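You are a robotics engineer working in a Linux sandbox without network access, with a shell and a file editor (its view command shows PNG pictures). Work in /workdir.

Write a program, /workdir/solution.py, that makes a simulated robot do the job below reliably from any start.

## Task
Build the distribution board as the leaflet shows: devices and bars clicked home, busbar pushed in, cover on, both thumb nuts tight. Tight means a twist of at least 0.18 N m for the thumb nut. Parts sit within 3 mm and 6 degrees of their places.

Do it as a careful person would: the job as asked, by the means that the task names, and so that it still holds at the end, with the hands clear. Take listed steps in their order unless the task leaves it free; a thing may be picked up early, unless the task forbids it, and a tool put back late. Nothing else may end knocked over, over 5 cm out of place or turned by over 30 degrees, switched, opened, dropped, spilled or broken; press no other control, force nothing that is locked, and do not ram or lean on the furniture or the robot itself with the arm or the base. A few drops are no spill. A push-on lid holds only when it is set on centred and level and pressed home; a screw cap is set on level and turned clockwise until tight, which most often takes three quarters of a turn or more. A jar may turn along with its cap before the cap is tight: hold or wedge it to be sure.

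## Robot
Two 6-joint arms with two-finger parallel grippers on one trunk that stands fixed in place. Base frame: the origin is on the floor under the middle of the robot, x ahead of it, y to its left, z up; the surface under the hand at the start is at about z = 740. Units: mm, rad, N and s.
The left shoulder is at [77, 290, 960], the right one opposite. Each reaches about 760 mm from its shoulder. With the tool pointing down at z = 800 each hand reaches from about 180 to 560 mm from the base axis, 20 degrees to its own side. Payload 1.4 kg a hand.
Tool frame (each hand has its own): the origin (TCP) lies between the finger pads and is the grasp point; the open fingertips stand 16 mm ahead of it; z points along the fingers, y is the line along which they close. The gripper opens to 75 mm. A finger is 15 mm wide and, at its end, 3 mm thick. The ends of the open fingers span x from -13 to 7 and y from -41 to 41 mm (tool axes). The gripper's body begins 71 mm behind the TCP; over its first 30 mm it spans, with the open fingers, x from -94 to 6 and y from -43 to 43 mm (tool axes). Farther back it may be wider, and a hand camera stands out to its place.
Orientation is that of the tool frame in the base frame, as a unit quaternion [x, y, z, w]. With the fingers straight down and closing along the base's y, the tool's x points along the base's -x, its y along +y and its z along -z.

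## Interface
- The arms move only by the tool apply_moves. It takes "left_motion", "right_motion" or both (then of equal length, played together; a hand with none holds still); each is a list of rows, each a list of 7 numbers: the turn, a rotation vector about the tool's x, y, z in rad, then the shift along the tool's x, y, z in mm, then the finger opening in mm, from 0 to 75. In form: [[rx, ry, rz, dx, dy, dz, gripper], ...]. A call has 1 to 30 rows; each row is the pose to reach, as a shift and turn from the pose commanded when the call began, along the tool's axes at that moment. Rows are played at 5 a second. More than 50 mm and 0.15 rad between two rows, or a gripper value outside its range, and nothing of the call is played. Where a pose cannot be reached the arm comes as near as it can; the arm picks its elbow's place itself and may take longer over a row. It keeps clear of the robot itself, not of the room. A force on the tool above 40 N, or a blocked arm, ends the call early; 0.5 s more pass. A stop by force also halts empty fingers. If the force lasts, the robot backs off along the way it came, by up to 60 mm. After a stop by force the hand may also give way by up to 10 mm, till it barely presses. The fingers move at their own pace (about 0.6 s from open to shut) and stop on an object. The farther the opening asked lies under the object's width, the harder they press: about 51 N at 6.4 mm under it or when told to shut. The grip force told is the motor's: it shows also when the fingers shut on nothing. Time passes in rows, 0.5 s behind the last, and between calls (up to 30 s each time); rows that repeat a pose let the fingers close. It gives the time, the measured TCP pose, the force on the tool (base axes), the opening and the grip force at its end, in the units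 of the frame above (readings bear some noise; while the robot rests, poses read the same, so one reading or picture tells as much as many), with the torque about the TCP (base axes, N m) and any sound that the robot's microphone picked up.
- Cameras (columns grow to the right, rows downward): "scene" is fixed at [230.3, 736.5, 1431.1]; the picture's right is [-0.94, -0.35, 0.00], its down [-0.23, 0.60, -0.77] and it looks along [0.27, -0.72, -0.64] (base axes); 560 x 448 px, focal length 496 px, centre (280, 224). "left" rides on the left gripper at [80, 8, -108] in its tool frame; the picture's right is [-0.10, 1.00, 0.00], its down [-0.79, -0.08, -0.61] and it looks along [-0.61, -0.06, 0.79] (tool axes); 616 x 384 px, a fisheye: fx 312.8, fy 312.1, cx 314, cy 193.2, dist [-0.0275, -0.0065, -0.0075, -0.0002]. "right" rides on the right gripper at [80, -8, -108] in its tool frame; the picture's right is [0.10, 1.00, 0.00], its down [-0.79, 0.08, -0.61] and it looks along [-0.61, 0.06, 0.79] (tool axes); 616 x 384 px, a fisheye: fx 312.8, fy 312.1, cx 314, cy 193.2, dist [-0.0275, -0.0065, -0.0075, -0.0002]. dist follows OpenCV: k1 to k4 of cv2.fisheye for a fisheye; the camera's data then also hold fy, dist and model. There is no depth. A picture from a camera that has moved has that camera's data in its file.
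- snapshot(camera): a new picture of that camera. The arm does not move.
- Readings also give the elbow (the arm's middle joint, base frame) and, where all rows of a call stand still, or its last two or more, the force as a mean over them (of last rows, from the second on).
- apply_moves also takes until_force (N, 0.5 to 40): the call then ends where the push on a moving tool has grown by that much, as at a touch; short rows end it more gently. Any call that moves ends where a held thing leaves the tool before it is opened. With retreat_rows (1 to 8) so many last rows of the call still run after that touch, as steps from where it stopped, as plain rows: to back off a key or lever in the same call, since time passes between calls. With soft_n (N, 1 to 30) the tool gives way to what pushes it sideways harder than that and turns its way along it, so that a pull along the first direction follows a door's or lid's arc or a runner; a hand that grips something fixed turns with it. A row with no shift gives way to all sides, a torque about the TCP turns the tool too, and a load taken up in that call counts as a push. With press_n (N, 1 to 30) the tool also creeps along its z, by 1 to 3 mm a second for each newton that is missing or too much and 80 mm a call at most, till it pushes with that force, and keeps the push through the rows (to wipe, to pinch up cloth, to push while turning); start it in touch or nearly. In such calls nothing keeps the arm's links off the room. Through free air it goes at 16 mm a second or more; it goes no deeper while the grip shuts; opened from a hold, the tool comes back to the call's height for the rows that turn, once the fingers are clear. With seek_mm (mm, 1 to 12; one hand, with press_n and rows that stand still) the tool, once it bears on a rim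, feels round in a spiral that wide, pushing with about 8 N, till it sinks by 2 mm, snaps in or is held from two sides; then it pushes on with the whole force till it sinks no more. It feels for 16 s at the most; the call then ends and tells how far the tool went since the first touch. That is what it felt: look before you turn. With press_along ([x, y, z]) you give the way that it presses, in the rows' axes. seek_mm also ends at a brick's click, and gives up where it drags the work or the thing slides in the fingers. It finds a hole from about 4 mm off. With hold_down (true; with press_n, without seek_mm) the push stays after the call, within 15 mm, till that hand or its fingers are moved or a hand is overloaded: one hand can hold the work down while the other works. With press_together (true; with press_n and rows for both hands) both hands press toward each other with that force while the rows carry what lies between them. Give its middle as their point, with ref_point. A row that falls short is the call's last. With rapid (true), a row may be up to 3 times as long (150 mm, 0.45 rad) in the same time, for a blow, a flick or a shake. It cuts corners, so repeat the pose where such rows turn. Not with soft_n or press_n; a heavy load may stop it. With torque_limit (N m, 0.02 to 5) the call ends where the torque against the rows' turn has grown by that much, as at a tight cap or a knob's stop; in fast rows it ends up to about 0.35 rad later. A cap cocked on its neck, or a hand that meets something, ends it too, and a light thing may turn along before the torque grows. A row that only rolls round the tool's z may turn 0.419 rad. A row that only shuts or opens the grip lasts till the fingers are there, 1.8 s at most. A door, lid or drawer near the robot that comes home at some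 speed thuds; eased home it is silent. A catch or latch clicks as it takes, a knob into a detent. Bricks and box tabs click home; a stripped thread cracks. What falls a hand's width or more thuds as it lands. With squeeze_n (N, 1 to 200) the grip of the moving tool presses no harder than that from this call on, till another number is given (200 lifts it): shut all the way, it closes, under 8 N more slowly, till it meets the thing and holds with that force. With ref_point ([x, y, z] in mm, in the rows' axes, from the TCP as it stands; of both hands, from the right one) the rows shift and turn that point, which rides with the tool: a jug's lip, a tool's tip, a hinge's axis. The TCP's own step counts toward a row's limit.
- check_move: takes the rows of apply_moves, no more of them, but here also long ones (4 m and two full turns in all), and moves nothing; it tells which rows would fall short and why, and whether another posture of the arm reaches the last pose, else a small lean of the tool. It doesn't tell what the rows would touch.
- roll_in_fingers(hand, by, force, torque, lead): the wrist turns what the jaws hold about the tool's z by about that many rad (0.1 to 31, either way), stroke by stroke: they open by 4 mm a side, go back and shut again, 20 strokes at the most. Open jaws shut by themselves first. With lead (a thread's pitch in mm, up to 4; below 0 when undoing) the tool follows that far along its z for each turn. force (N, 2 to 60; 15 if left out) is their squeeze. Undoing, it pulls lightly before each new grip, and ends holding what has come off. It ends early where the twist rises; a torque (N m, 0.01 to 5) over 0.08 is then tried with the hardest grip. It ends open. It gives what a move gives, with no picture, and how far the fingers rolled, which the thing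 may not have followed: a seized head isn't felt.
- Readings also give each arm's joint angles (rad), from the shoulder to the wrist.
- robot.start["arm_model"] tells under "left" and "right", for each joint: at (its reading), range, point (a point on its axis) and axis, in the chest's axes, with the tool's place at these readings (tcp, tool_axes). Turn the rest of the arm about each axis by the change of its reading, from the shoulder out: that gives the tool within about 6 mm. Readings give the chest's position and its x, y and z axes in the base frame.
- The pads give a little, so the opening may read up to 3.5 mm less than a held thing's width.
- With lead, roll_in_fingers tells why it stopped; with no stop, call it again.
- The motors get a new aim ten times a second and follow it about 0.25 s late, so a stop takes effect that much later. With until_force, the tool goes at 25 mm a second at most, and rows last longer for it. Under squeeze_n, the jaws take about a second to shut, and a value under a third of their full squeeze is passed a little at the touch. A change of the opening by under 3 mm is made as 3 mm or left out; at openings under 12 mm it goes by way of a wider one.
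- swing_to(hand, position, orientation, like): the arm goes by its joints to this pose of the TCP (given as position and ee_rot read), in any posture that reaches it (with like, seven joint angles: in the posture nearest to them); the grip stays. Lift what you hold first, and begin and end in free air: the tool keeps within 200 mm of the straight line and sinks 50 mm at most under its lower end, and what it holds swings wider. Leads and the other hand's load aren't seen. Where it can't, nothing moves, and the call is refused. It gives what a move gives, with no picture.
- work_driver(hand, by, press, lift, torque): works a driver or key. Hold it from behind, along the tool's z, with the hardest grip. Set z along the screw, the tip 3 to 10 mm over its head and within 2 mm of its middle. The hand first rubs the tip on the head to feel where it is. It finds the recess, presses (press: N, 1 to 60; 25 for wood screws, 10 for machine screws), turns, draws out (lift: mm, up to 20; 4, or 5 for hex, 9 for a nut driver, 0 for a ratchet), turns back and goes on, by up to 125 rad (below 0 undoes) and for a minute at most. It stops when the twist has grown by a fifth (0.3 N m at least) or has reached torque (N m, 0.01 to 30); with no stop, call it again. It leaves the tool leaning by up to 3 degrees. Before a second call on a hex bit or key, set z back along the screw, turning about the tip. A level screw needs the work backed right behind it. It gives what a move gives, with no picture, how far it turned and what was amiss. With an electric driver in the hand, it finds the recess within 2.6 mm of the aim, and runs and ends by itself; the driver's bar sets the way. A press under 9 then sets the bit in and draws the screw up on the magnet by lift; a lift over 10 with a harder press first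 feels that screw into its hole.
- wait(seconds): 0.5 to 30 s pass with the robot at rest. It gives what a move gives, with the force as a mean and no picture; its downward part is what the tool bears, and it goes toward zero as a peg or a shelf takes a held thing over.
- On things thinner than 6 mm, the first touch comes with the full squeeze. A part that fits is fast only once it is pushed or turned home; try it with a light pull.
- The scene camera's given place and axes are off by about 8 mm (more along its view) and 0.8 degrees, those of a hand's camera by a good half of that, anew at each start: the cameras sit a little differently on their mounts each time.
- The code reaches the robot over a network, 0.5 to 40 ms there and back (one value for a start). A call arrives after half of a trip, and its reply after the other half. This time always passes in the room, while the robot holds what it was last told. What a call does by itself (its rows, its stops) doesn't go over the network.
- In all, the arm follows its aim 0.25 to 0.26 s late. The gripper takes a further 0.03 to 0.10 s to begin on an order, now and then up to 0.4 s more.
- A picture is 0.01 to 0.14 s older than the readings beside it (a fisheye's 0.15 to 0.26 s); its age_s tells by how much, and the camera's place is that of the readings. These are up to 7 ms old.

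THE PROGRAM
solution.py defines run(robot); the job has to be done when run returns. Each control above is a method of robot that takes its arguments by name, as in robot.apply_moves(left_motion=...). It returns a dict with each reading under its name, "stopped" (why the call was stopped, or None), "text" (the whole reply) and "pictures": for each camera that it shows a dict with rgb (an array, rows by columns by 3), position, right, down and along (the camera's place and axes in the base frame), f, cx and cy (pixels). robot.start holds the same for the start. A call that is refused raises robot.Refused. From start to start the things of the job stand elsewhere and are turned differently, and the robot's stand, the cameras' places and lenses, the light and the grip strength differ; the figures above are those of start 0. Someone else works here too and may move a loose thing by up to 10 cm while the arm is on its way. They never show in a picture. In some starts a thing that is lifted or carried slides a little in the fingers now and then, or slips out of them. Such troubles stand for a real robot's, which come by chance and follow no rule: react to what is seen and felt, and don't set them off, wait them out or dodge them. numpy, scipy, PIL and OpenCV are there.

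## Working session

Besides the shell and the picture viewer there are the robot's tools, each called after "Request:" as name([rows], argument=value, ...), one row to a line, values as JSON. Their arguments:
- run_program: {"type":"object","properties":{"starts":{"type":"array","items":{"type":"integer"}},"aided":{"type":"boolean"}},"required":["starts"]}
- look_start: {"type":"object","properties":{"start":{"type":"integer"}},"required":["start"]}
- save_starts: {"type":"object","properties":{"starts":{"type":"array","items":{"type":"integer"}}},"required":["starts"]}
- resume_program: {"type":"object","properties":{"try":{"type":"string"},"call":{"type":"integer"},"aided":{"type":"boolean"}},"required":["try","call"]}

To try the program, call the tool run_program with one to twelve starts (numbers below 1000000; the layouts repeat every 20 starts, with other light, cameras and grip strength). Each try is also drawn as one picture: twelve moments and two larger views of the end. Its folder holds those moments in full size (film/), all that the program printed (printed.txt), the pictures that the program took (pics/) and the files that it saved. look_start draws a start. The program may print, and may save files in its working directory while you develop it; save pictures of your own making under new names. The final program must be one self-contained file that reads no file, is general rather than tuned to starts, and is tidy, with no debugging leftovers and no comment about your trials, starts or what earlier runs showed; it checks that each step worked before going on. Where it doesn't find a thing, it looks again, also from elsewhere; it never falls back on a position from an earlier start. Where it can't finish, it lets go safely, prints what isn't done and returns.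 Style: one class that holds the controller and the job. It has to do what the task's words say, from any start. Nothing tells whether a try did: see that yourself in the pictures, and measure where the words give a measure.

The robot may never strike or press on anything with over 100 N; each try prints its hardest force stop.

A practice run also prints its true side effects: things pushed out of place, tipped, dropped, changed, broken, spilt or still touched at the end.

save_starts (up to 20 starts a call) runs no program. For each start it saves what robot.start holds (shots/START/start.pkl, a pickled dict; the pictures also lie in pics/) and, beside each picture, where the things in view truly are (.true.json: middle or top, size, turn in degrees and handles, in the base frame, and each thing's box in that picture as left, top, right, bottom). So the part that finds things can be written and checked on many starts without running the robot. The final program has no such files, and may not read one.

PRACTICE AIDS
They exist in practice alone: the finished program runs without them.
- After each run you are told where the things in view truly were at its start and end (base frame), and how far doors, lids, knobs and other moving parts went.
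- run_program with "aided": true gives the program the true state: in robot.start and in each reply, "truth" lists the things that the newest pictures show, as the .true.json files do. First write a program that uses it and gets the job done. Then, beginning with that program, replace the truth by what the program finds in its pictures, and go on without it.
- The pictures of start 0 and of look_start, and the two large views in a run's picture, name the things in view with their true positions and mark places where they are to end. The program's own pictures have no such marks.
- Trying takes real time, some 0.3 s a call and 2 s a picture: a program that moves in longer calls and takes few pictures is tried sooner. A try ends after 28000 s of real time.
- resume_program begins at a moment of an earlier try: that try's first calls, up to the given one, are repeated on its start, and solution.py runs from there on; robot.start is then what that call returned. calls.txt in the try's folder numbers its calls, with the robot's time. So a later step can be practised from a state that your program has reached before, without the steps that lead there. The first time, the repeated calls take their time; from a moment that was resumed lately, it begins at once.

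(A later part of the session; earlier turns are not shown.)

```bash
cd /workdir && cat src/a_geom.py src/b_models.py
```

```text
import functools
import itertools
from types import SimpleNamespace as Record

import cv2
import numpy as np
from scipy import ndimage
from scipy.spatial.transform import Rotation

# ---------------------------------------------------------------- poses (4 x 4, mm)

X, Y, Z = np.eye(3)


def turn(axis, degrees):
    """Pose that turns about an axis through the origin."""
    return twist(np.r_[0, 0, 0, np.radians(degrees) * np.asarray(axis, float)])


def shift(x=0.0, y=0.0, z=0.0):
    pose = np.eye(4)
    pose[:3, 3] = x, y, z
    return pose


def twist(step):
    """Pose from a shift followed by a rotation vector."""
    pose = shift(*step[:3])
    pose[:3, :3] = cv2.Rodrigues(np.array(step[3:], float))[0]
    return pose


def untwist(pose):
    return np.concatenate([pose[..., :3, 3], Rotation.from_matrix(pose[..., :3, :3]).as_rotvec()], -1)


def frame(axes, origin):
    pose = shift(*origin)
    pose[:3, :3] = Rotation.from_matrix(axes).as_matrix()
    return pose


def inverse(pose):
    return np.linalg.inv(pose)


def carry(pose, points):
    return np.asarray(points, float) @ pose[:3, :3].T + pose[:3, 3]


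def apart(one, other):
    """Distance in mm and angle in degrees between two poses."""
    cosine = (np.trace(one[:3, :3].T @ other[:3, :3]) - 1) / 2
    return np.linalg.norm(one[:3, 3] - other[:3, 3]), np.degrees(np.arccos(np.clip(cosine, -1, 1)))


def dot(one, other):
    return (one * other).sum(-1)


def unit(vectors):
    return vectors / (np.linalg.norm(vectors, axis=-1, keepdims=True) + 1e-12)


# ---------------------------------------------------------------- fisheye lens


def lens_of(picture):
    return Record(focal=np.array([picture["f"], picture["fy"]]), centre=np.array([picture["cx"], picture["cy"]]),
                  dist=np.array(picture["dist"]), size=picture["rgb"].shape[1::-1])


def bend(lens, angle):
    square = angle * angle
    k = lens.dist
    return 1 + square * (k[0] + square * (k[1] + square * (k[2] + square * k[3])))


def project(lens, points):
    """Pixels of points that are given in the camera's frame."""
    radius = np.hypot(points[..., 0], points[..., 1]) + 1e-9
    angle = np.minimum(np.arctan2(radius, points[..., 2]), 1.35)
    return points[..., :2] * (angle * bend(lens, angle) / radius)[..., None] * lens.focal + lens.centre - 0.5


def rays(lens, pixels):
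    """Directions in the camera's frame of pixels."""
    flat = (np.asarray(pixels, float) + 0.5 - lens.centre) / lens.focal
    radius = np.linalg.norm(flat, axis=-1) + 1e-9
    angle = radius
    for _ in range(6):
        angle = np.minimum(radius / bend(lens, angle), 1.35)
    return np.concatenate([flat * (np.sin(angle) / radius)[..., None], np.cos(angle)[..., None]], -1)


# ---------------------------------------------------------------- shapes made of painted boxes


def box(paint, x, y, z, pose=None):
    """A box from its ranges; a single number stands for a range around zero."""
    ranges = np.array([r if np.iterable(r) else (-r, r) for r in (x, y, z)], float)
    middle = (np.eye(4) if pose is None else pose) @ shift(*ranges.mean(1))
    return [(paint, middle, np.abs(ranges[:, 1] - ranges[:, 0]) / 2)]


def prism(paint, sides, radius, z, pose=None):
    """A regular prism along z with the given corner radius, as crossed boxes."""
    pose = np.eye(4) if pose is None else pose
    half = np.pi / sides
    return [piece for k in range(sides // 2) for piece in
            box(paint, radius * np.cos(half), radius * np.sin(half), z, pose @ turn(Z, 360 * k / sides))]


def shape(pieces, spacing=2.0):
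    """Collects boxes and samples the creases and paint borders of their union."""
    form = Record(paint=np.array([PAINTS.index(p[0]) for p in pieces]), half=np.array([p[2] for p in pieces]),
                  centre=np.array([p[1][:3, 3] for p in pieces]), axes=np.array([p[1][:3, :3] for p in pieces]))
    samples = []
    for index, (_, pose, half) in enumerate(pieces):
        for along, one, other in itertools.product(range(3), (-1, 1), (-1, 1)):
            if half[along] < 0.6:
                continue
            count = max(1, int(2 * half[along] / spacing))
            a, b = (along + 1) % 3, (along + 2) % 3
            corner = pose[:3, 3] + one * half[a] * pose[:3, a] + other * half[b] * pose[:3, b]
            for step in ((np.arange(count) + 0.5) / count * 2 - 1) * half[along]:
                samples.append([corner + step * pose[:3, along], pose[:3, along], one * pose[:3, a],
                                other * pose[:3, b], [index, a * 2 + (one > 0), b * 2 + (other > 0)]])
    samples = np.array(samples)
    point, _, a, b = samples[:, :4].transpose(1, 0, 2)
    inner, side_a, side_b, outer = (paint_at(form, point + 0.02 * (i * a + j * b))
                                    for i, j in ((-1, -1), (1, -1), (-1, 1), (1, 1)))
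    flat = (outer < 0) & (((side_a == inner) & (side_b < 0)) | ((side_b == inner) & (side_a < 0)))
    buried = (side_a >= 0) & (side_b >= 0) & (outer >= 0)
    samples = samples[~flat & ~buried]
    _, first = np.unique(np.round(samples[:, 0] / 0.7), axis=0, return_index=True)
    form.points, form.tangents, form.source = samples[first, 0], samples[first, 1], samples[first, 4].astype(int)
    corners = np.array(list(itertools.product((-1, 1), repeat=3)))
    form.corners = (np.einsum("bij,bkj->bki", form.axes, corners * form.half[:, None]) + form.centre[:, None])
    form.low, form.high = form.corners.min((0, 1)), form.corners.max((0, 1))
    form.solid = form.half.min(1) > 0.3
    return form


def joined(items):
    """One shape from several (shape, pose) pairs."""
    firsts = np.cumsum([0] + [len(form.half) for form, _ in items])
    parts = [dict(paint=form.paint, half=form.half, solid=form.solid, centre=carry(pose, form.centre),
                  axes=pose[:3, :3] @ form.axes, points=carry(pose, form.points), tangents=form.tangents @ pose[:3, :3].T,
                  source=form.source + (first, 0, 0)) for (form, pose), first in zip(items, firsts)]
    whole = Record(**{key: np.concatenate([part[key] for part in parts]) for key in parts[0]})
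    whole.low, whole.high = whole.points.min(0), whole.points.max(0)
    return whole


def gaps(form, points):
    """Signed distances of points (rows) to each box (columns)."""
    local = np.abs(points @ form.axes.T - (form.centre[:, None] @ form.axes).T) - form.half.T[:, None]
    return np.sqrt((np.maximum(local, 0) ** 2).sum(0)) + np.minimum(local.max(0), 0)


def paint_at(form, points):
    inside = gaps(form, points) < 0
    last = inside.shape[1] - 1 - inside[:, ::-1].argmax(1)
    return np.where(inside.any(1), form.paint[last], -1)


def cast(form, pose, directions):
    """Range, paint and normal where rays from the origin first meet a shape at a pose."""
    axes = (pose[:3, :3] @ form.axes).astype(np.float32)
    start = -np.einsum("bi,bij->jb", carry(pose, form.centre), axes).astype(np.float32)[:, None]
    slope = directions.astype(np.float32) @ axes.transpose(2, 1, 0)
    slope[np.abs(slope) < 1e-7] = 1e-7
    middle, reach = -start / slope, form.half.T.astype(np.float32)[:, None] / np.abs(slope)
    entry = middle - reach
    near = entry.max(0)
    near[(near > (middle + reach).min(0)) | (near < 0)] = np.inf
    rows, hit = np.arange(len(directions)), near.argmin(1)
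    face = entry[:, rows, hit].argmax(0)
    normal = -np.sign(slope[face, rows, hit])[:, None] * axes[hit, :, face]
    return near[rows, hit], form.paint[hit], normal
# ---------------------------------------------------------------- the board and its parts
# Board frame: x along the rail to the right, y away from the robot, z up from the plate. Parts have the same axes.

COLOURS = {
    "table": (185, 135, 90), "plate": (170, 173, 172), "steel": (190, 190, 190), "slate": (75, 75, 76),
    "grey": (135, 135, 136), "black": (48, 47, 46), "white": (225, 220, 208), "red": (190, 42, 38),
    "blue": (48, 85, 175), "green": (45, 135, 60), "yellow": (215, 175, 40), "orange": (235, 120, 35),
    "brown": (120, 68, 42), "brass": (195, 150, 60), "copper": (190, 105, 55),
}
PAINTS = list(COLOURS)
TABLE_TOP = 740.0
PLATE = 8.0


def rim(paint, x, y, z, wall):
    """Four walls around an opening, from their outer ranges."""
    return (box(paint, x, (y[0], y[0] + wall), z) + box(paint, x, (y[1] - wall, y[1]), z)
            + box(paint, (x[0], x[0] + wall), y, z) + box(paint, (x[1] - wall, x[1]), y, z))


def board_pieces():
    pieces = box("plate", 150, 85, (-PLATE, 0)) + box("steel", (-104.5, 118), 17.3, (0, 7))
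    pieces += box("slate", (-114, -104.5), 25.5, (0, 35))
    for x in range(-90, 100, 25):
        pieces += box("slate", (x - 7, x + 7), 3, (6.9, 7.1))
    for x in (-29, 55):
        pieces += box("slate", (x - 6, x + 6), (-78, -40), (0, 20))
    for side in (-1, 1):
        pieces += rim("black", sorted((24 * side, 86.5 * side)), (53.8, 74.2), (0, 3.5), 2.8)
        pieces += prism("steel", 6, 7.5, (0, 49), shift(133 * side) @ turn(Z, 30))
        pieces += box("steel", 2.4, 2.4, (49, 65), shift(133 * side))
    return pieces


BOARD = shape(board_pieces())
TABLE = shape(box("table", (100, 1000), 900, (TABLE_TOP - 50, TABLE_TOP)), spacing=500)
TRUNK = shape(box("grey", (-200, 172), 440, (0, 862)) + box("grey", (-4, 124), (236, 364), (0, 1030))
              + box("grey", (-4, 124), (-364, -236), (0, 1030)), spacing=500)


def rail_body(paint, half_width, half_length=38, height=46):
    """A housing with the notch that takes the rail."""
    return (box(paint, half_width, half_length, (5, height)) + box(paint, half_width, (-half_length, -18), (0, 5))
            + box(paint, half_width, (18, half_length), (0, 5)))


def device_pieces(half_width, nose, lever):
    half_lever = half_width - 3.4
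    return (rail_body("white", half_width) + CLIP + box(nose, half_width - 0.3, 22.3, (46, 68))
            + box("black", half_lever - 0.6, (-15, 1), (67.9, 68.2)) + box(lever, half_lever, (-15.6, -9.3), (68, 75))
            + box("white", half_width - 1.2, (10.5, 19.8), (67.9, 68.2)))


def hold(axis, width, x=(0,), y=(0,), z=(0,)):
    """A way to take a part: the line along which the fingers close, the width there, and places for the pads."""
    return axis, width, list(itertools.product(x, y, z))


def entry(depth, button=None, way=-Z, aside=(0, 0, 0), lead=8):
    """How a part goes into its seat: the way, how far before the seat it engages, the side that is free,
    and how much earlier it has to be in line. A part that has to click has a spot that a fingertip may press."""
    return Record(depth=depth, button=button, way=way, aside=np.array(aside, float), lead=depth + lead)


def rail_entry(button):
    return entry(5, button, aside=(1, 0.25, 0), lead=18)


def kind(name, pieces, fitting, holds, stances, twins=1):
    """A sort of part. Stances are the ways it can rest on the table, and twins is its symmetry about z."""
    form = shape(pieces)
    return Record(name=name, grips=None, pieces=pieces, form=form, entry=fitting, holds=holds, middle=(form.low + form.high) / 2,
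                  stances=[shift(z=-carry(stance, form.corners)[..., 2].min()) @ stance for stance in stances],
                  twins=[turn(Z, 360 * k / twins) for k in range(twins)])


def housing_holds(half_width):
    return [hold(X, 2 * half_width, y=(-24, 0, 24), z=(34,)), hold(Z, 46, np.array([-4, 0, 4]) * (half_width // 8), (-33, 33), (23,))]


def device(name, half_width, nose, lever, extra=()):
    holds = [hold(Y, 44.6, x=np.arange(-6.0, 6.1, 3) * (half_width // 8), z=(59.5, 62)), hold(X, 2 * half_width, z=(56,))]
    return kind(name, device_pieces(half_width, nose, lever) + list(extra), rail_entry((-3 * (half_width > 9), 10, 68)),
                holds + housing_holds(half_width), ON_RAIL)


def breaker(colour):
    return device(colour + " breaker", 8.8, colour, "grey" if colour == "black" else "black")


def terminal_bar(name, colour):
    return kind(name, box(colour, 28, 7, (0, 15.5)) + box("brass", 25, 3.4, (15.5, 21.5)), entry(3.5, (0, 0, 22.5)),
                [hold(X, 56, y=(-5, -2.5, 0, 2.5, 5), z=(8, 12, 16)), hold(Z, 21.5, (-12, 0, 12), (-5, -3, 3, 5), (10.7,)),
                 hold(Y, 14, z=(11, 15))], [UPRIGHT, turn(X, 90)], twins=2)


UPRIGHT = np.eye(4)
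ON_RAIL = [UPRIGHT, turn(Y, -90), turn(Y, 90)]
CLIP = box("yellow", 5, (-39.6, -38), (0, 3))

MAIN_SWITCH = device("main switch", 17.7, "red", "red")
LEAKAGE_BREAKER = device("earth leakage breaker", 17.7, "white", "blue", box("orange", (5, 14), (3, 9), (68, 70.3)))
YELLOW, BLUE, GREEN, BLACK = (breaker(colour) for colour in ("yellow", "blue", "green", "black"))
NEUTRAL_BAR, EARTH_BAR = terminal_bar("neutral bar", "blue"), terminal_bar("earth bar", "green")
SOCKET = kind("arrester socket", rail_body("white", 8.8) + CLIP
              + [piece for side in (-1, 1) for piece in box("grey", 8.8, sorted((17.8 * side, 22 * side)), (46, 62))
                 + box("grey", sorted((7 * side, 8.8 * side)), 17.8, (46, 54.5))],
              rail_entry((0, 0, 46)), [hold(Y, 44, x=(-6, -3, 0, 3, 6), z=(57, 59))] + housing_holds(8.8), ON_RAIL)
END_STOP = kind("end stop", rail_body("brown", 4.9, 26, 34), rail_entry((0.5, 0, 34)),
                [hold(Y, 52, x=(-8, -5, -2, 0, 2, 5, 8), z=(17, 25)), hold(Z, 29, (5, 7), z=(19.5,)), hold(X, 9.8, z=(22,))],
                ON_RAIL[:2], twins=2)
CARTRIDGE = kind("arrester cartridge", box("orange", 6.3, 17, (0, 32)) + box("green", 3.5, 7, (31.9, 32.2)), entry(16, (0, 0, 32)),
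                 [hold(Y, 34, x=(-6, -3, 0, 3, 6), z=(16, 26, 29)), hold(Z, 32, x=(-5, -3, 3, 5), z=(16,)), hold(X, 12.6, z=(20, 24))],
                 ON_RAIL[:2], twins=2)
BUSBAR = kind("busbar", box("grey", 63, 5, (0, 14)) + box("grey", 8, (-24, -5), (0, 14))
              + [piece for x in range(-54, 55, 18) for piece in box("copper", (x - 3, x + 3), (5, 16), (6, 8))],
              entry(11, way=Y, aside=Z), [hold(X, 16, y=(-16, -19), z=(9, 11, 13)), hold(Y, 29, y=(-9.5,), z=(17,))], [UPRIGHT])
COVER = kind("cover", [piece for side in (-1, 1) for piece in box("white", 147, sorted((23.5 * side, 58 * side)), (0, 2.5))
                       + box("white", sorted((105 * side, 147 * side)), 23.5, (0, 2.5))
                       + box("slate", 23, sorted((42.5 * side, 53.5 * side)), (2.5, 22.5))
                       + box("yellow", sorted((28 * side, 143 * side)), (-55, -45), (2.4, 2.6))],
             entry(31), [hold(Y, 11, y=(-48, 48), z=(14,)), hold(X, 46, y=(-48, 48), z=(14,))], [UPRIGHT])
STUD_TOP, THREAD = 13.5, 7.0  # above the cover: the end of a stud, and where a nut begins to turn on it
NUT = kind("thumb nut", prism("black", 12, 13.1, (1.5, 12.5)) + prism("brass", 6, 6, (0, 1.5)), entry(STUD_TOP),
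           [hold(turn(Z, angle)[:3, 1], 25.3, z=(9.5, 11.5)) for angle in range(0, 180, 30)], [UPRIGHT], twins=12)

# The leaflet's steps: each part with its seat on the board.
RAIL_LEVEL = 2.0
LEAFLET = [(NEUTRAL_BAR, shift(-55.2, 64)), (EARTH_BAR, shift(55.2, 64)),
           (MAIN_SWITCH, shift(-86.5, 0, RAIL_LEVEL)), (LEAKAGE_BREAKER, shift(-50.5, 0, RAIL_LEVEL)),
           *((sort, shift(-23.5 + 18 * k, 0, RAIL_LEVEL)) for k, sort in enumerate((YELLOW, BLUE, GREEN, BLUE, BLACK, GREEN))),
           (SOCKET, shift(84.5, 0, RAIL_LEVEL)), (END_STOP, shift(98.5, 0, RAIL_LEVEL)),
           (CARTRIDGE, shift(84.5, 0, RAIL_LEVEL + 46)), (BUSBAR, shift(12.5, -43, 20)), (COVER, shift(z=49)),
           (NUT, shift(-133, 0, 51.5)), (NUT, shift(133, 0, 51.5))]
```

```bash
cd /workdir && cat src/c_vision.py src/d_arm.py
```

```text
# ---------------------------------------------------------------- the gripper, in the tool frame

FINGER_FRONT = 6.5
FINGER = np.array([[16, -4.5, 2.2], [14, -6.5, 3.0], [2, -17.3, 5.1], [-10, -25.2, 7.2], [-46, -50.5, 22.0],
                   [-52, -58, 23.0], [-65, -92, 23.5]])  # sections: z, rear x, thickness
PAD_GIVE = 2.1  # how far shut fingers press into each other


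def finger_sections(opening, side):
    return np.array([[(x, side * (opening / 2 + y), z) for x in (rear, FINGER_FRONT) for y in (0, thick)]
                     for z, rear, thick in FINGER])


def gripper_mask(lens, mount, opening):
    """Pixels that show neither the gripper nor the dark rim of the lens."""
    hidden = np.zeros(lens.size[::-1], np.uint8)
    lumps = [[(x, y + d, z) for x in (-90, -40, 0) for d in (0, 11) for z in (-62, -100)] for y in range(-44, 44, 11)]
    lumps.append([(x, y - opening / 2, z) for x in (-12, 7) for y in (-23, 0, 36) for z in (-58, -75)])
    for side in (-1, 1):
        sections = finger_sections(opening, side)
        lumps += [np.vstack(pair) for pair in zip(sections, sections[1:])]
    for lump in lumps:
        pixels = project(lens, carry(inverse(mount), lump))
        cv2.fillConvexPoly(hidden, cv2.convexHull(np.round(pixels).astype(np.int32)), 1)
    rim = np.ones_like(hidden)
    cv2.circle(rim, tuple(int(c) for c in lens.centre), int(lens.focal[0] * 0.985), 0, -1)
    return cv2.dilate(hidden | rim, np.ones((5, 5), np.uint8), borderValue=1) == 0


# ---------------------------------------------------------------- colours and edges


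def tones(rgb):
    """Log brightness and two log colour ratios."""
    red, green, blue = np.moveaxis(np.log(np.asarray(rgb, np.float32) + 14), -1, 0)
    return np.stack([(red + green + blue) / 3, 2 * (red - green), 1.2 * (red + green - 2 * blue) / 2], -1)


EDGE_WEIGHT = 0.3  # neighbouring samples of an edge err alike, so each counts little
PAINT_TONES = tones([COLOURS[name] for name in PAINTS])


def sample(image, pixels):
    pixels = np.asarray(pixels, np.float32)
    flat = pixels.reshape(-1, 2)
    padded = np.vstack([flat, np.zeros((-len(flat) % 1024, 2), np.float32)]).reshape(-1, 1024, 2)
    values = cv2.remap(image, padded, None, cv2.INTER_LINEAR, borderMode=cv2.BORDER_REPLICATE)
    return values.reshape(padded.size // 2, -1)[:len(flat)].reshape(pixels.shape[:-1] + image.shape[2:])


def in_sight(view, pixels):
    column, row = np.round(np.moveaxis(pixels, -1, 0)).astype(int)
    return view.clear[np.clip(row, 0, view.clear.shape[0] - 1), np.clip(column, 0, view.clear.shape[1] - 1)]


def cast_scene(scene, directions):
    """Like cast, for a list of (shape, pose in the camera's frame); rays that miss get the table's paint."""
    count = len(directions)
    reach, paint, normal = np.full(count, np.inf), np.zeros(count, int), np.zeros((count, 3))
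    owner = np.full(count, -1)
    for index, (form, pose) in enumerate(scene):
        middle = carry(pose, (form.low + form.high) / 2)
        aimed = np.flatnonzero(np.linalg.norm(np.cross(directions, middle), axis=1)
                               < np.linalg.norm(form.high - form.low) / 2)
        if len(aimed):
            near, colour, facing = cast(form, pose, directions[aimed])
            first = near < reach[aimed]
            rows = aimed[first]
            reach[rows], paint[rows], normal[rows], owner[rows] = near[first], colour[first], facing[first], index
    return reach, paint, normal, owner


def visible_edges(view, form, pose, others=(), spacing=3.0):
    """The edge samples of a shape that the view should show, with the contrast to expect across them."""
    points = carry(pose, form.points)
    pixels = project(view.lens, points)
    ahead = project(view.lens, points + form.tangents @ pose[:3, :3].T) - pixels
    length = np.linalg.norm(ahead, axis=1)
    across = unit(ahead)[:, ::-1] * (1, -1)
    keep = np.flatnonzero(in_sight(view, pixels) & (length * np.linalg.norm(points, axis=1) > 90))
    offsets = np.array([-2.2, -0.3, 0.3, 2.2])
    cells = np.c_[np.round(pixels[keep] / spacing), form.source[keep]].astype(int)
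    keep = keep[np.unique(cells @ np.array([1, 1 << 10, 1 << 20, 1 << 28, 1 << 31]), return_index=True)[1]]
    if not len(keep):
        return Record(index=keep, across=np.zeros((0, 2)), contrast=np.zeros((0, 3)), trust=np.zeros(0))
    probes = pixels[keep, None] + offsets[:, None] * across[keep, None]
    reach, paint, normal, owner = (v.reshape(len(keep), 4, *v.shape[1:]) for v in
                                   cast_scene([(form, pose), *others], rays(view.lens, probes).reshape(-1, 3)))
    distance = np.linalg.norm(points[keep], axis=1)

    def alike(i, j):
        return (paint[:, i] == paint[:, j]) & ((normal[:, i] * normal[:, j]).sum(1) > 0.7) & (owner[:, i] == owner[:, j])

    close = np.abs(reach[:, 1:3] - distance[:, None]) < 0.012 * distance[:, None] + 0.5
    shown = close.any(1) & (reach[:, 1:3].min(1) > 0.975 * distance - 1) & ~alike(1, 2)
    painted = paint[:, 1] != paint[:, 2]
    wide = np.where(painted, (paint[:, 0] == paint[:, 1]) & (paint[:, 2] == paint[:, 3]), alike(0, 1) & alike(2, 3))
    shown &= wide & in_sight(view, probes).all(1)
    contrast = PAINT_TONES[paint[:, 2]] - PAINT_TONES[paint[:, 1]]
    trust = np.where(np.linalg.norm(contrast, axis=1) > 0.3, 1.0, 0.5)
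    return Record(index=keep[shown], across=across[keep[shown]], contrast=contrast[shown], trust=trust[shown])


def edge_strength(step, contrast):
    """How well changes of tone fit the expected contrasts."""
    light, hue = contrast[..., 0], np.linalg.norm(contrast[..., 1:], axis=-1)
    along = (step[..., 1:] * unit(contrast[..., 1:])).sum(-1)
    bright = np.where(np.abs(light) > 0.6, np.maximum(step[..., 0] * np.sign(light), 0),
                      np.abs(step[..., 0]) * np.where(hue > 0.45, 0.5, 0.8))
    return np.where(hue > 0.45, np.maximum(along + np.minimum(bright, np.maximum(3 * along + 0.1, 0)), 0),
                    bright * np.exp(-np.linalg.norm(step[..., 1:], axis=-1) ** 2 / (0.1 + 2 * hue + bright) ** 2))


def find_edges(view, pixels, across, contrast, reach):
    """Offsets along the normals to the best fitting edges of the picture, and their strengths from 0 to 1."""
    steps = np.arange(-reach - 1.5, reach + 1.6, 0.5)
    line = pixels[:, None] + steps[:, None] * across[:, None]
    along = across[:, None, ::-1] * (1.2, -1.2)
    profile = (sample(view.smooth, line) + sample(view.smooth, line + along) + sample(view.smooth, line - along)) / 3
    tone = tones(profile)
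    strength = edge_strength(tone[:, 4:] - tone[:, :-4], contrast[:, None]) * in_sight(view, line[:, 2:-2])
    steps = steps[3:-3]
    peak = (strength[:, 1:-1] >= strength[:, :-2]) & (strength[:, 1:-1] > strength[:, 2:])
    merit = peak * strength[:, 1:-1] / (strength[:, 1:-1] + 0.25) * np.exp(-0.5 * (steps / reach) ** 2)
    best, rows = merit.argmax(1), np.arange(len(pixels))
    found = strength[rows, best + 1] * (merit[rows, best] > 0)
    # The place of the edge is taken from the plain colours, where blur is symmetric.
    change = profile[:, 4:] - profile[:, :-4]
    slope = np.maximum((change * unit(change[rows, best + 1])[:, None]).sum(-1), 0)
    window = np.clip(best[:, None] + 1 + np.arange(-3, 4), 0, slope.shape[1] - 1)
    weight = slope[rows[:, None], window]
    weight = np.maximum(weight - 0.5 * weight.max(1, keepdims=True), 0) + 1e-6
    offset = (weight * (window - 1)).sum(1) / weight.sum(1) * 0.5 + steps[0]
    return offset, found ** 2 / (found ** 2 + 0.08 ** 2)


def pixel_slopes(lens, points, across):
    """Change of the pixels along their normals per shift (mm) and turn (rad) of points in the camera's frame."""
    here = project(lens, points)
    slide = np.stack([((project(lens, points + 0.05 * axis) - here) * across).sum(1) / 0.05 for axis in (X, Y, Z)], 1)
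    return np.c_[slide, np.cross(points, slide)]


def adjoint(pose):
    """Turns a small shift and turn in a pose's own frame into one in the outer frame."""
    matrix = np.kron(np.eye(2), pose[:3, :3])
    matrix[:3, 3:] = np.cross(pose[:3, 3], pose[:3, :3].T).T
    return matrix


def edge_terms(view, form, pose, edges, reach):
    """Slopes (per step in the shape's own frame), offsets and weights that pull a shape onto the picture's edges."""
    if len(edges.index) < 3:
        return np.zeros((0, 6)), np.zeros(0), np.zeros(0)
    points = carry(pose, form.points[edges.index])
    offset, strength = find_edges(view, project(view.lens, points), edges.across, edges.contrast, reach)
    return pixel_slopes(view.lens, points, edges.across) @ adjoint(pose), offset, strength * edges.trust


def robust(miss, scale):
    return 1 / (1 + (miss / scale) ** 2) ** 2


def firmness(frame_in_shape, millimetres, degrees):
    """How firmly a shape's pose is known, from its spreads along and about the axes of some frame."""
    weights = np.r_[np.broadcast_to(millimetres, 3), np.radians(np.broadcast_to(degrees, 3))] ** -2.0
    change = adjoint(inverse(frame_in_shape))
    return (change.T * weights) @ change


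def fit_pose(views, form, pose, reaches, others=(), firm=None, expected=None):
    """Pulls a shape onto the edges of some pictures, against a firmness that holds it to an expected pose.
    Also tells how many of its edges were found, and how firmly they fix it."""
    firm = firmness(np.eye(4), 30, 10) if firm is None else firm
    for reach in reaches:
        terms, wanted = [], 10
        for view in views:
            into = inverse(view.camera)
            edges = visible_edges(view, form, into @ pose, [(other, into @ place) for other, place in others])
            terms.append(edge_terms(view, form, into @ pose, edges, reach))
            wanted += edges.trust.sum()
        slopes, offsets, weights = (np.concatenate(column) for column in zip(*terms))
        back = np.zeros(6) if expected is None else untwist(inverse(pose) @ expected)
        step = np.zeros(6)
        for widen in (1.5, 1.5, 1, 1, 1):
            pull = weights * robust(slopes @ step - offsets, widen * max(reach / 2, 0.8))
            sharpness = EDGE_WEIGHT * (slopes.T * pull) @ slopes + firm
            step = np.linalg.solve(sharpness, EDGE_WEIGHT * (slopes.T * pull) @ offsets + firm @ back)
        pose = pose @ twist(step)
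    return Record(pose=pose, score=pull.sum() / wanted, count=wanted, firm=sharpness)


def finger_outline(opening):
    """Points on the outline of the fingers as their camera sees it, with its direction and outward side."""
    opening = opening if opening > 1 else -PAD_GIVE
    depths = np.arange(15.0, -44, -2)
    rear, thick = (np.interp(-depths, -FINGER[:, 0], FINGER[:, column]) for column in (1, 2))
    samples = []
    for side in (-1, 1):
        lines = [(np.c_[0 * depths + FINGER_FRONT, side * (opening / 2 + thick), depths], side * Y)]
        if opening > 40:
            lines.append((np.c_[rear, 0 * depths + side * opening / 2, depths][1:], -X))
        for line, outward in lines:
            samples += [(p, t, outward) for p, t in zip(line, unit(np.gradient(line, axis=0)))]
        samples += [((FINGER_FRONT, side * (opening / 2 + 1.1), FINGER[0, 0]), Y, Z)] * 4
    return np.array(samples).transpose(1, 0, 2)


def fit_mount(views, nominal):
    """The camera's true place on the tool, from the outline of the fingers in its pictures."""
    prior = np.diag(np.array([5, 5, 8, 0.008, 0.008, 0.008]) ** -2.0)
    tool = inverse(nominal)
    for reach in (24, 20, 14, 10, 6, 4, 3, 2, 2):
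        terms = []
        for view in views:
            points, tangents, outward = finger_outline(view.opening)
            pixels, ahead, beyond = (project(view.lens, carry(tool, points + 0.1 * d)) for d in (0, tangents, outward))
            across = unit(ahead - pixels)[:, ::-1] * (1, -1)
            across *= np.sign(dot(beyond - pixels, across))[:, None]
            terms.append((pixel_slopes(view.lens, carry(tool, points), across),
                          *find_edges(view, pixels, across, np.tile(X, (len(points), 1)), reach)))
        slopes, offsets, weights = (np.concatenate(column) for column in zip(*terms))
        step = np.zeros(6)
        for _ in range(5):
            pull = weights * robust(slopes @ step - offsets, max(reach / 2, 0.8))
            step = np.linalg.solve((slopes.T * pull) @ slopes + prior,
                                   (slopes.T * pull) @ offsets - prior @ untwist(tool @ nominal))
        tool = twist(step) @ tool
    return inverse(tool), pull.mean()


def rough_board_poses(view):
    """Likely poses of the board, from where the picture shows grey amid the table's colour."""
    tone = tones(view.smooth)
    warmth = np.clip((tone[..., 1] + tone[..., 2] - 0.45) / 0.25, -1, 1).astype(np.float32)
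    ring = np.array([(x, y) for x in np.linspace(-1, 1, 13) for y in (-1, 1)]
                    + [(x, y) for x in (-1, 1) for y in np.linspace(-0.75, 0.75, 6)])
    points = np.vstack([np.c_[ring * (142, 77), 0 * ring[:, 0]], np.c_[ring * (160, 95), 0 * ring[:, 0] - PLATE]])
    places = np.array([(x, y, TABLE_TOP + PLATE) for x in range(380, 620, 6) for y in range(-220, 140, 6)])
    found = []
    for yaw in range(-114, -64, 3):
        pixels = project(view.lens, carry(inverse(view.camera), carry(turn(Z, yaw), points) + places[:, None]))
        score = (sample(warmth, pixels) * in_sight(view, pixels)) @ np.repeat((-1, 1), len(ring))
        found.append((score.max(), shift(*places[score.argmax()]) @ turn(Z, yaw)))
    return [pose for _, pose in sorted(found, key=lambda entry: -entry[0])[:3]]
# ---------------------------------------------------------------- the arm
# Its angles are: heading, shoulder, elbow, wrist pitch, wrist sway and roll.

JOINTS = [0, 1, 3, 4, 5, 6]
STIFFNESS = np.array([80e3, 80e3, 80e3, 10e3, 10e3, 10e3])  # N mm per rad
# How far the readings may be off: joint offsets, sag of shoulder, pitch and sway, the arm's foot, the tool.
ERROR_SPREAD = np.r_[np.radians([1.0, 0.7, 0.7, 4.0, 1.5, 4.0, 0.4, 0.9, 0.7]),
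                     4.0, 4.0, 4.0, np.radians([0.5, 0.5, 0.01]), 1.5, 1.5, 2.0, np.radians([0.5, 0.5, 0.5])]


def chain_of(model, chest):
    """The measures and angle limits of an arm from the robot's model of it."""
    point, axis = np.array(model["point"])[JOINTS] + chest, np.array(model["axis"])[JOINTS]
    tool = frame(np.transpose(model["tool_axes"]), model["tcp"] + chest)
    wrist = point[5] + axis[5] * (axis[5] @ (point[4] - point[5]))
    chain = Record(foot=np.r_[point[0, :2], point[1, 2]], lead=np.linalg.norm((point[1] - point[0])[:2]),
                   links=np.linalg.norm(np.diff([*point[1:4], wrist], axis=0), axis=1),
                   wrist=carry(inverse(tool), wrist))
    angles = angles_of(chain, tool)
    nudged = tool_pose(chain, angles + 0.01 * np.eye(6))
    sense = np.sign((untwist(nudged @ inverse(tool))[:, 3:] * axis).sum(1))
    travel = np.array(model["range"])[JOINTS] - np.array(model["at"])[JOINTS, None]
    chain.limits = np.sort(angles[:, None] + sense[:, None] * travel).T
    return chain


def joint_points(chain, angles):
    """Places of shoulder, elbow, pitch joint and wrist."""
    heading, slopes = angles[..., :1], np.cumsum(angles[..., 1:4], -1)[..., None]
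    outward = np.cos(heading) * X + np.sin(heading) * Y
    links = chain.links[:, None] * (np.sin(slopes) * outward[..., None, :] + np.cos(slopes) * Z)
    return np.cumsum(np.concatenate([(chain.foot + chain.lead * outward)[..., None, :], links], -2), -2)


def tool_pose(chain, angles):
    points = joint_points(chain, angles)
    heading, sway, roll = angles[..., :1], angles[..., 4:5], angles[..., 5:]
    side, link = np.cos(heading) * Y - np.sin(heading) * X, unit(points[..., 3, :] - points[..., 2, :])
    back, ahead = np.cross(side, link), np.cos(sway) * link + np.sin(sway) * side
    front = np.cos(roll) * back + np.sin(roll) * np.cross(ahead, back)
    pose = np.zeros(angles.shape[:-1] + (4, 4)) + np.eye(4)
    pose[..., :3, :3] = np.stack([front, np.cross(ahead, front), ahead], -1)
    pose[..., :3, 3] = points[..., 3, :] - pose[..., :3, :3] @ chain.wrist
    return pose


def angles_of(chain, pose):
    """The inverse of tool_pose; out of reach the arm comes out stretched."""
    wrist = pose[..., :3, :3] @ chain.wrist + pose[..., :3, 3] - chain.foot
    front, ahead = pose[..., :3, 0], pose[..., :3, 2]
    outward = unit(wrist * (1, 1, 0))
    side = np.cross(Z, outward)
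    link = unit(ahead - dot(ahead, side)[..., None] * side)
    joint = wrist - chain.links[2] * link
    far, high, (upper, fore) = dot(joint, outward) - chain.lead, joint[..., 2], chain.links[:2]
    elbow = np.arccos(np.clip((far ** 2 + high ** 2 - upper ** 2 - fore ** 2) / (2 * upper * fore), -1, 1))
    shoulder = np.arctan2(far, high) - np.arctan2(fore * np.sin(elbow), upper + fore * np.cos(elbow))
    pitch = np.pi - np.arctan2(dot(link, outward), -link[..., 2]) - shoulder - elbow
    back = np.cross(side, link)
    return np.stack([np.arctan2(outward[..., 1], outward[..., 0]), shoulder, elbow, pitch,
                     np.arcsin(dot(ahead, side)), np.arctan2(dot(front, np.cross(ahead, back)), dot(front, back))], -1)


def slack(chain, angles):
    """Radians to the nearest joint limit; a nearly stretched elbow counts as one."""
    room = np.minimum(angles - chain.limits[0], chain.limits[1] - angles).min(-1)
    return np.minimum(room, angles[..., 2] - 0.3)


def joint_errors(errors, angles):
    loads = np.sin([angles[..., 1] - 0.6, angles[..., 1:4].sum(-1), angles[..., 4]])
    return errors[:6] + np.moveaxis(loads, 0, -1) * errors[6:9] @ np.eye(6)[[1, 3, 4]]


def foot_error(chain, errors):
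    return shift(*chain.foot) @ twist(errors[9:15]) @ shift(*-chain.foot)


def true_pose(chain, errors, angles):
    """Where the tool really is when the motors read these angles."""
    return foot_error(chain, errors) @ tool_pose(chain, angles + joint_errors(errors, angles)) @ twist(errors[15:])


def motor_angles(chain, errors, pose):
    """The inverse of true_pose."""
    angles = angles_of(chain, inverse(foot_error(chain, errors)) @ pose @ inverse(twist(errors[15:])))
    return angles - joint_errors(errors, angles - joint_errors(errors, angles))


def aim_beyond(chain, errors, angles, point, force):
    """How far the soft motors must aim beyond some angles for a point of the tool to exert a force."""
    points = true_pose(chain, errors, angles + 1e-4 * np.eye(7, 6)) @ np.r_[point, 1]
    return (points[:6] - points[6])[:, :3] / 1e-4 @ force / STIFFNESS


def calibrate(arms, board):
    """Fits both arms' errors to their sightings of the board, and returns the board's pose."""
    size = len(ERROR_SPREAD)
    for _ in range(4):
        matrix = np.diag(np.r_[1e-4, 1e-4, 1, np.tile(ERROR_SPREAD ** -2, len(arms))])
        pull = -np.concatenate([np.zeros(3)] + [arm.errors / ERROR_SPREAD ** 2 for arm in arms])
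        for number, arm in enumerate(arms):
            if not arm.sightings:
                continue
            angles, seen, whiten = (np.array(column) for column in zip(*arm.sightings))

            def misses(errors, pose):
                steps = untwist(inverse(pose) @ true_pose(arm.chain, errors, angles) @ arm.mount @ seen)
                return (whiten @ steps[..., None])[..., 0]

            miss = misses(arm.errors, board)
            slopes = np.stack([misses(arm.errors, board @ twist(step)) - miss for step in 1e-4 * np.eye(6)[[0, 1, 5]]]
                              + [misses(arm.errors + step, board) - miss for step in 1e-4 * np.eye(size)], -1) / 1e-4
            weighted = slopes / np.sqrt(1 + dot(miss, miss) / 25)[:, None, None]
            rows = np.r_[0:3, 3 + number * size + np.arange(size)]
            matrix[np.ix_(rows, rows)] += np.einsum("nki,nkj->ij", weighted, slopes)
            pull[rows] -= np.einsum("nki,nk->i", weighted, miss)
        step = np.linalg.solve(matrix, pull)
        board = board @ twist([step[0], step[1], 0, 0, 0, step[2]])
        for arm, change in zip(arms, step[3:].reshape(-1, size)):
            arm.errors = arm.errors + change
    return board


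# ---------------------------------------------------------------- keeping clear of things

HOVER = 45.0  # how far the fingers stand back from a grip for the last look
SPARE = 10.0  # how much wider than a part the fingers open


@functools.cache
def finger_balls(opening):
    """Points (x, y, z, 0) on both fingers."""
    depths = np.r_[16:-12:-4.0, -14:-66:-8.0]
    rear, thick = (np.interp(-depths, -FINGER[:, 0], FINGER[:, column]) for column in (1, 2))
    return np.array([(x, side * (opening / 2 + y), z, 0) for side in (-1, 1) for z, r, t in zip(depths, rear, thick)
                     for x in np.linspace(r, FINGER_FRONT, 3 + int(-r / 12)) for y in (0, t)])


def hand_balls(camera):
    """Balls (x, y, z, radius) that cover the gripper's body, its motor and the camera."""
    body = [(x, y, z, 10) for x in np.linspace(-85, -5, 6) for y in np.linspace(-35, 35, 5) for z in (-73, -88)]
    body += [(x, y, -54, 2) for x in (-91, -74) for y in np.linspace(-48, 48, 9)]
    motor = [(-44, 0, z, 32) for z in (-115, -140)]
    return np.array(body + motor + [(87, camera[1], -117, 19)] + [(x, 0, -118, 10) for x in (0, 20, 40, 60)])


def arm_balls(chain, angles):
    """Balls in the base frame that cover the forearm and the wrist."""
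    points = joint_points(chain, angles)
    blend = np.array([[0, 1, 0, 0], [0, 0.7, 0.3, 0], [0, 0.45, 0.55, 0], [0, 0.2, 0.8, 0], [0, 0, 1, 0], [0, 0, 0, 1]])
    side = np.cos(angles[0]) * Y - np.sin(angles[0]) * X
    motor = points[3] + 55 * np.cross(unit(points[3] - points[2]), side)
    return np.c_[np.vstack([blend @ points, motor]), [45, 40, 40, 40, 45, 42, 42]]


def carry_balls(pose, balls):
    return np.c_[carry(pose, balls[:, :3]), balls[:, 3]]


def swept(balls):
    """Balls that ride on the tool, along its way to a grip."""
    return np.vstack([balls - (0, 0, back, 0) for back in (0, HOVER / 2, HOVER)])


def solids_of(items):
    """All the solid boxes of some (shape, pose) pairs."""
    return Record(centre=np.vstack([carry(pose, form.centre[form.solid]) for form, pose in items]),
                  axes=np.vstack([pose[:3, :3] @ form.axes[form.solid] for form, pose in items]),
                  half=np.vstack([form.half[form.solid] for form, _ in items]))


def clearance(solids, balls, enough=25.0):
    """The least gap between balls and solids, if it is less than enough."""
    low, high = (balls[:, :3] - balls[:, 3:]).min(0), (balls[:, :3] + balls[:, 3:]).max(0)
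    extent = (np.abs(solids.axes) @ solids.half[..., None])[..., 0] + enough
    near = ((solids.centre + extent > low) & (solids.centre - extent < high)).all(1)
    if not near.any():
        return enough
    nearby = Record(centre=solids.centre[near], axes=solids.axes[near], half=solids.half[near])
    return min(enough, (gaps(nearby, balls[:, :3]) - balls[:, 3:]).min())


# ---------------------------------------------------------------- ways to hold a part

PAD = np.array([-1.0, 0, 9])  # the middle of a fingertip's pad
TIP = np.array([1.0, 0, 16])
PAD_POINTS = np.array([(x, 0, z) for z in np.arange(15.0, -12, -2) for x in np.arange(6.0, -26, -2)
                       if x > np.interp(-z, -FINGER[:, 0], FINGER[:, 1])])


def grips_of(sort):
    """Tool poses in a part's frame that hold it, with their widths and a cost that grows as the pads touch less."""
    grips = []
    own = solids_of([(sort.form, np.eye(4))])
    for axis, width, places in sort.holds:
        ahead = -X if axis[2] else -Z
        square = frame(np.c_[np.cross(axis, ahead), axis, ahead], (0, 0, 0))
        balls = swept(np.vstack([finger_balls(width + SPARE), hand_balls((0, 0, 0))]))
        for place, pitch, flip in itertools.product(places, range(-180, 180, 5), (0, 180)):
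            pose = shift(*place) @ turn(axis, pitch) @ square @ turn(Z, flip) @ shift(*-PAD)
            if min((stance @ pose)[2, 2] for stance in sort.stances) > -0.4:
                continue
            touch = min((gaps(own, carry(pose, PAD_POINTS + side * (width / 2 - 1) * Y)).min(1) < 0).sum()
                        for side in (-1, 1))
            room = clearance(own, carry_balls(pose, balls), SPARE / 2) if touch >= 10 else 0
            if room > 1.5:
                grips.append((pose, width, (25 / touch) ** 2 + (3 / room) ** 3))
    poses, widths, costs = (np.array(column) for column in zip(*grips))
    return Record(poses=poses, widths=widths, costs=costs)


def penalty(room, least, easy):
    """A cost that is 1 where there is easy room, and endless where there is less than the least."""
    return np.where(room > least, (easy / np.maximum(room, least)) ** 2, np.inf)
```

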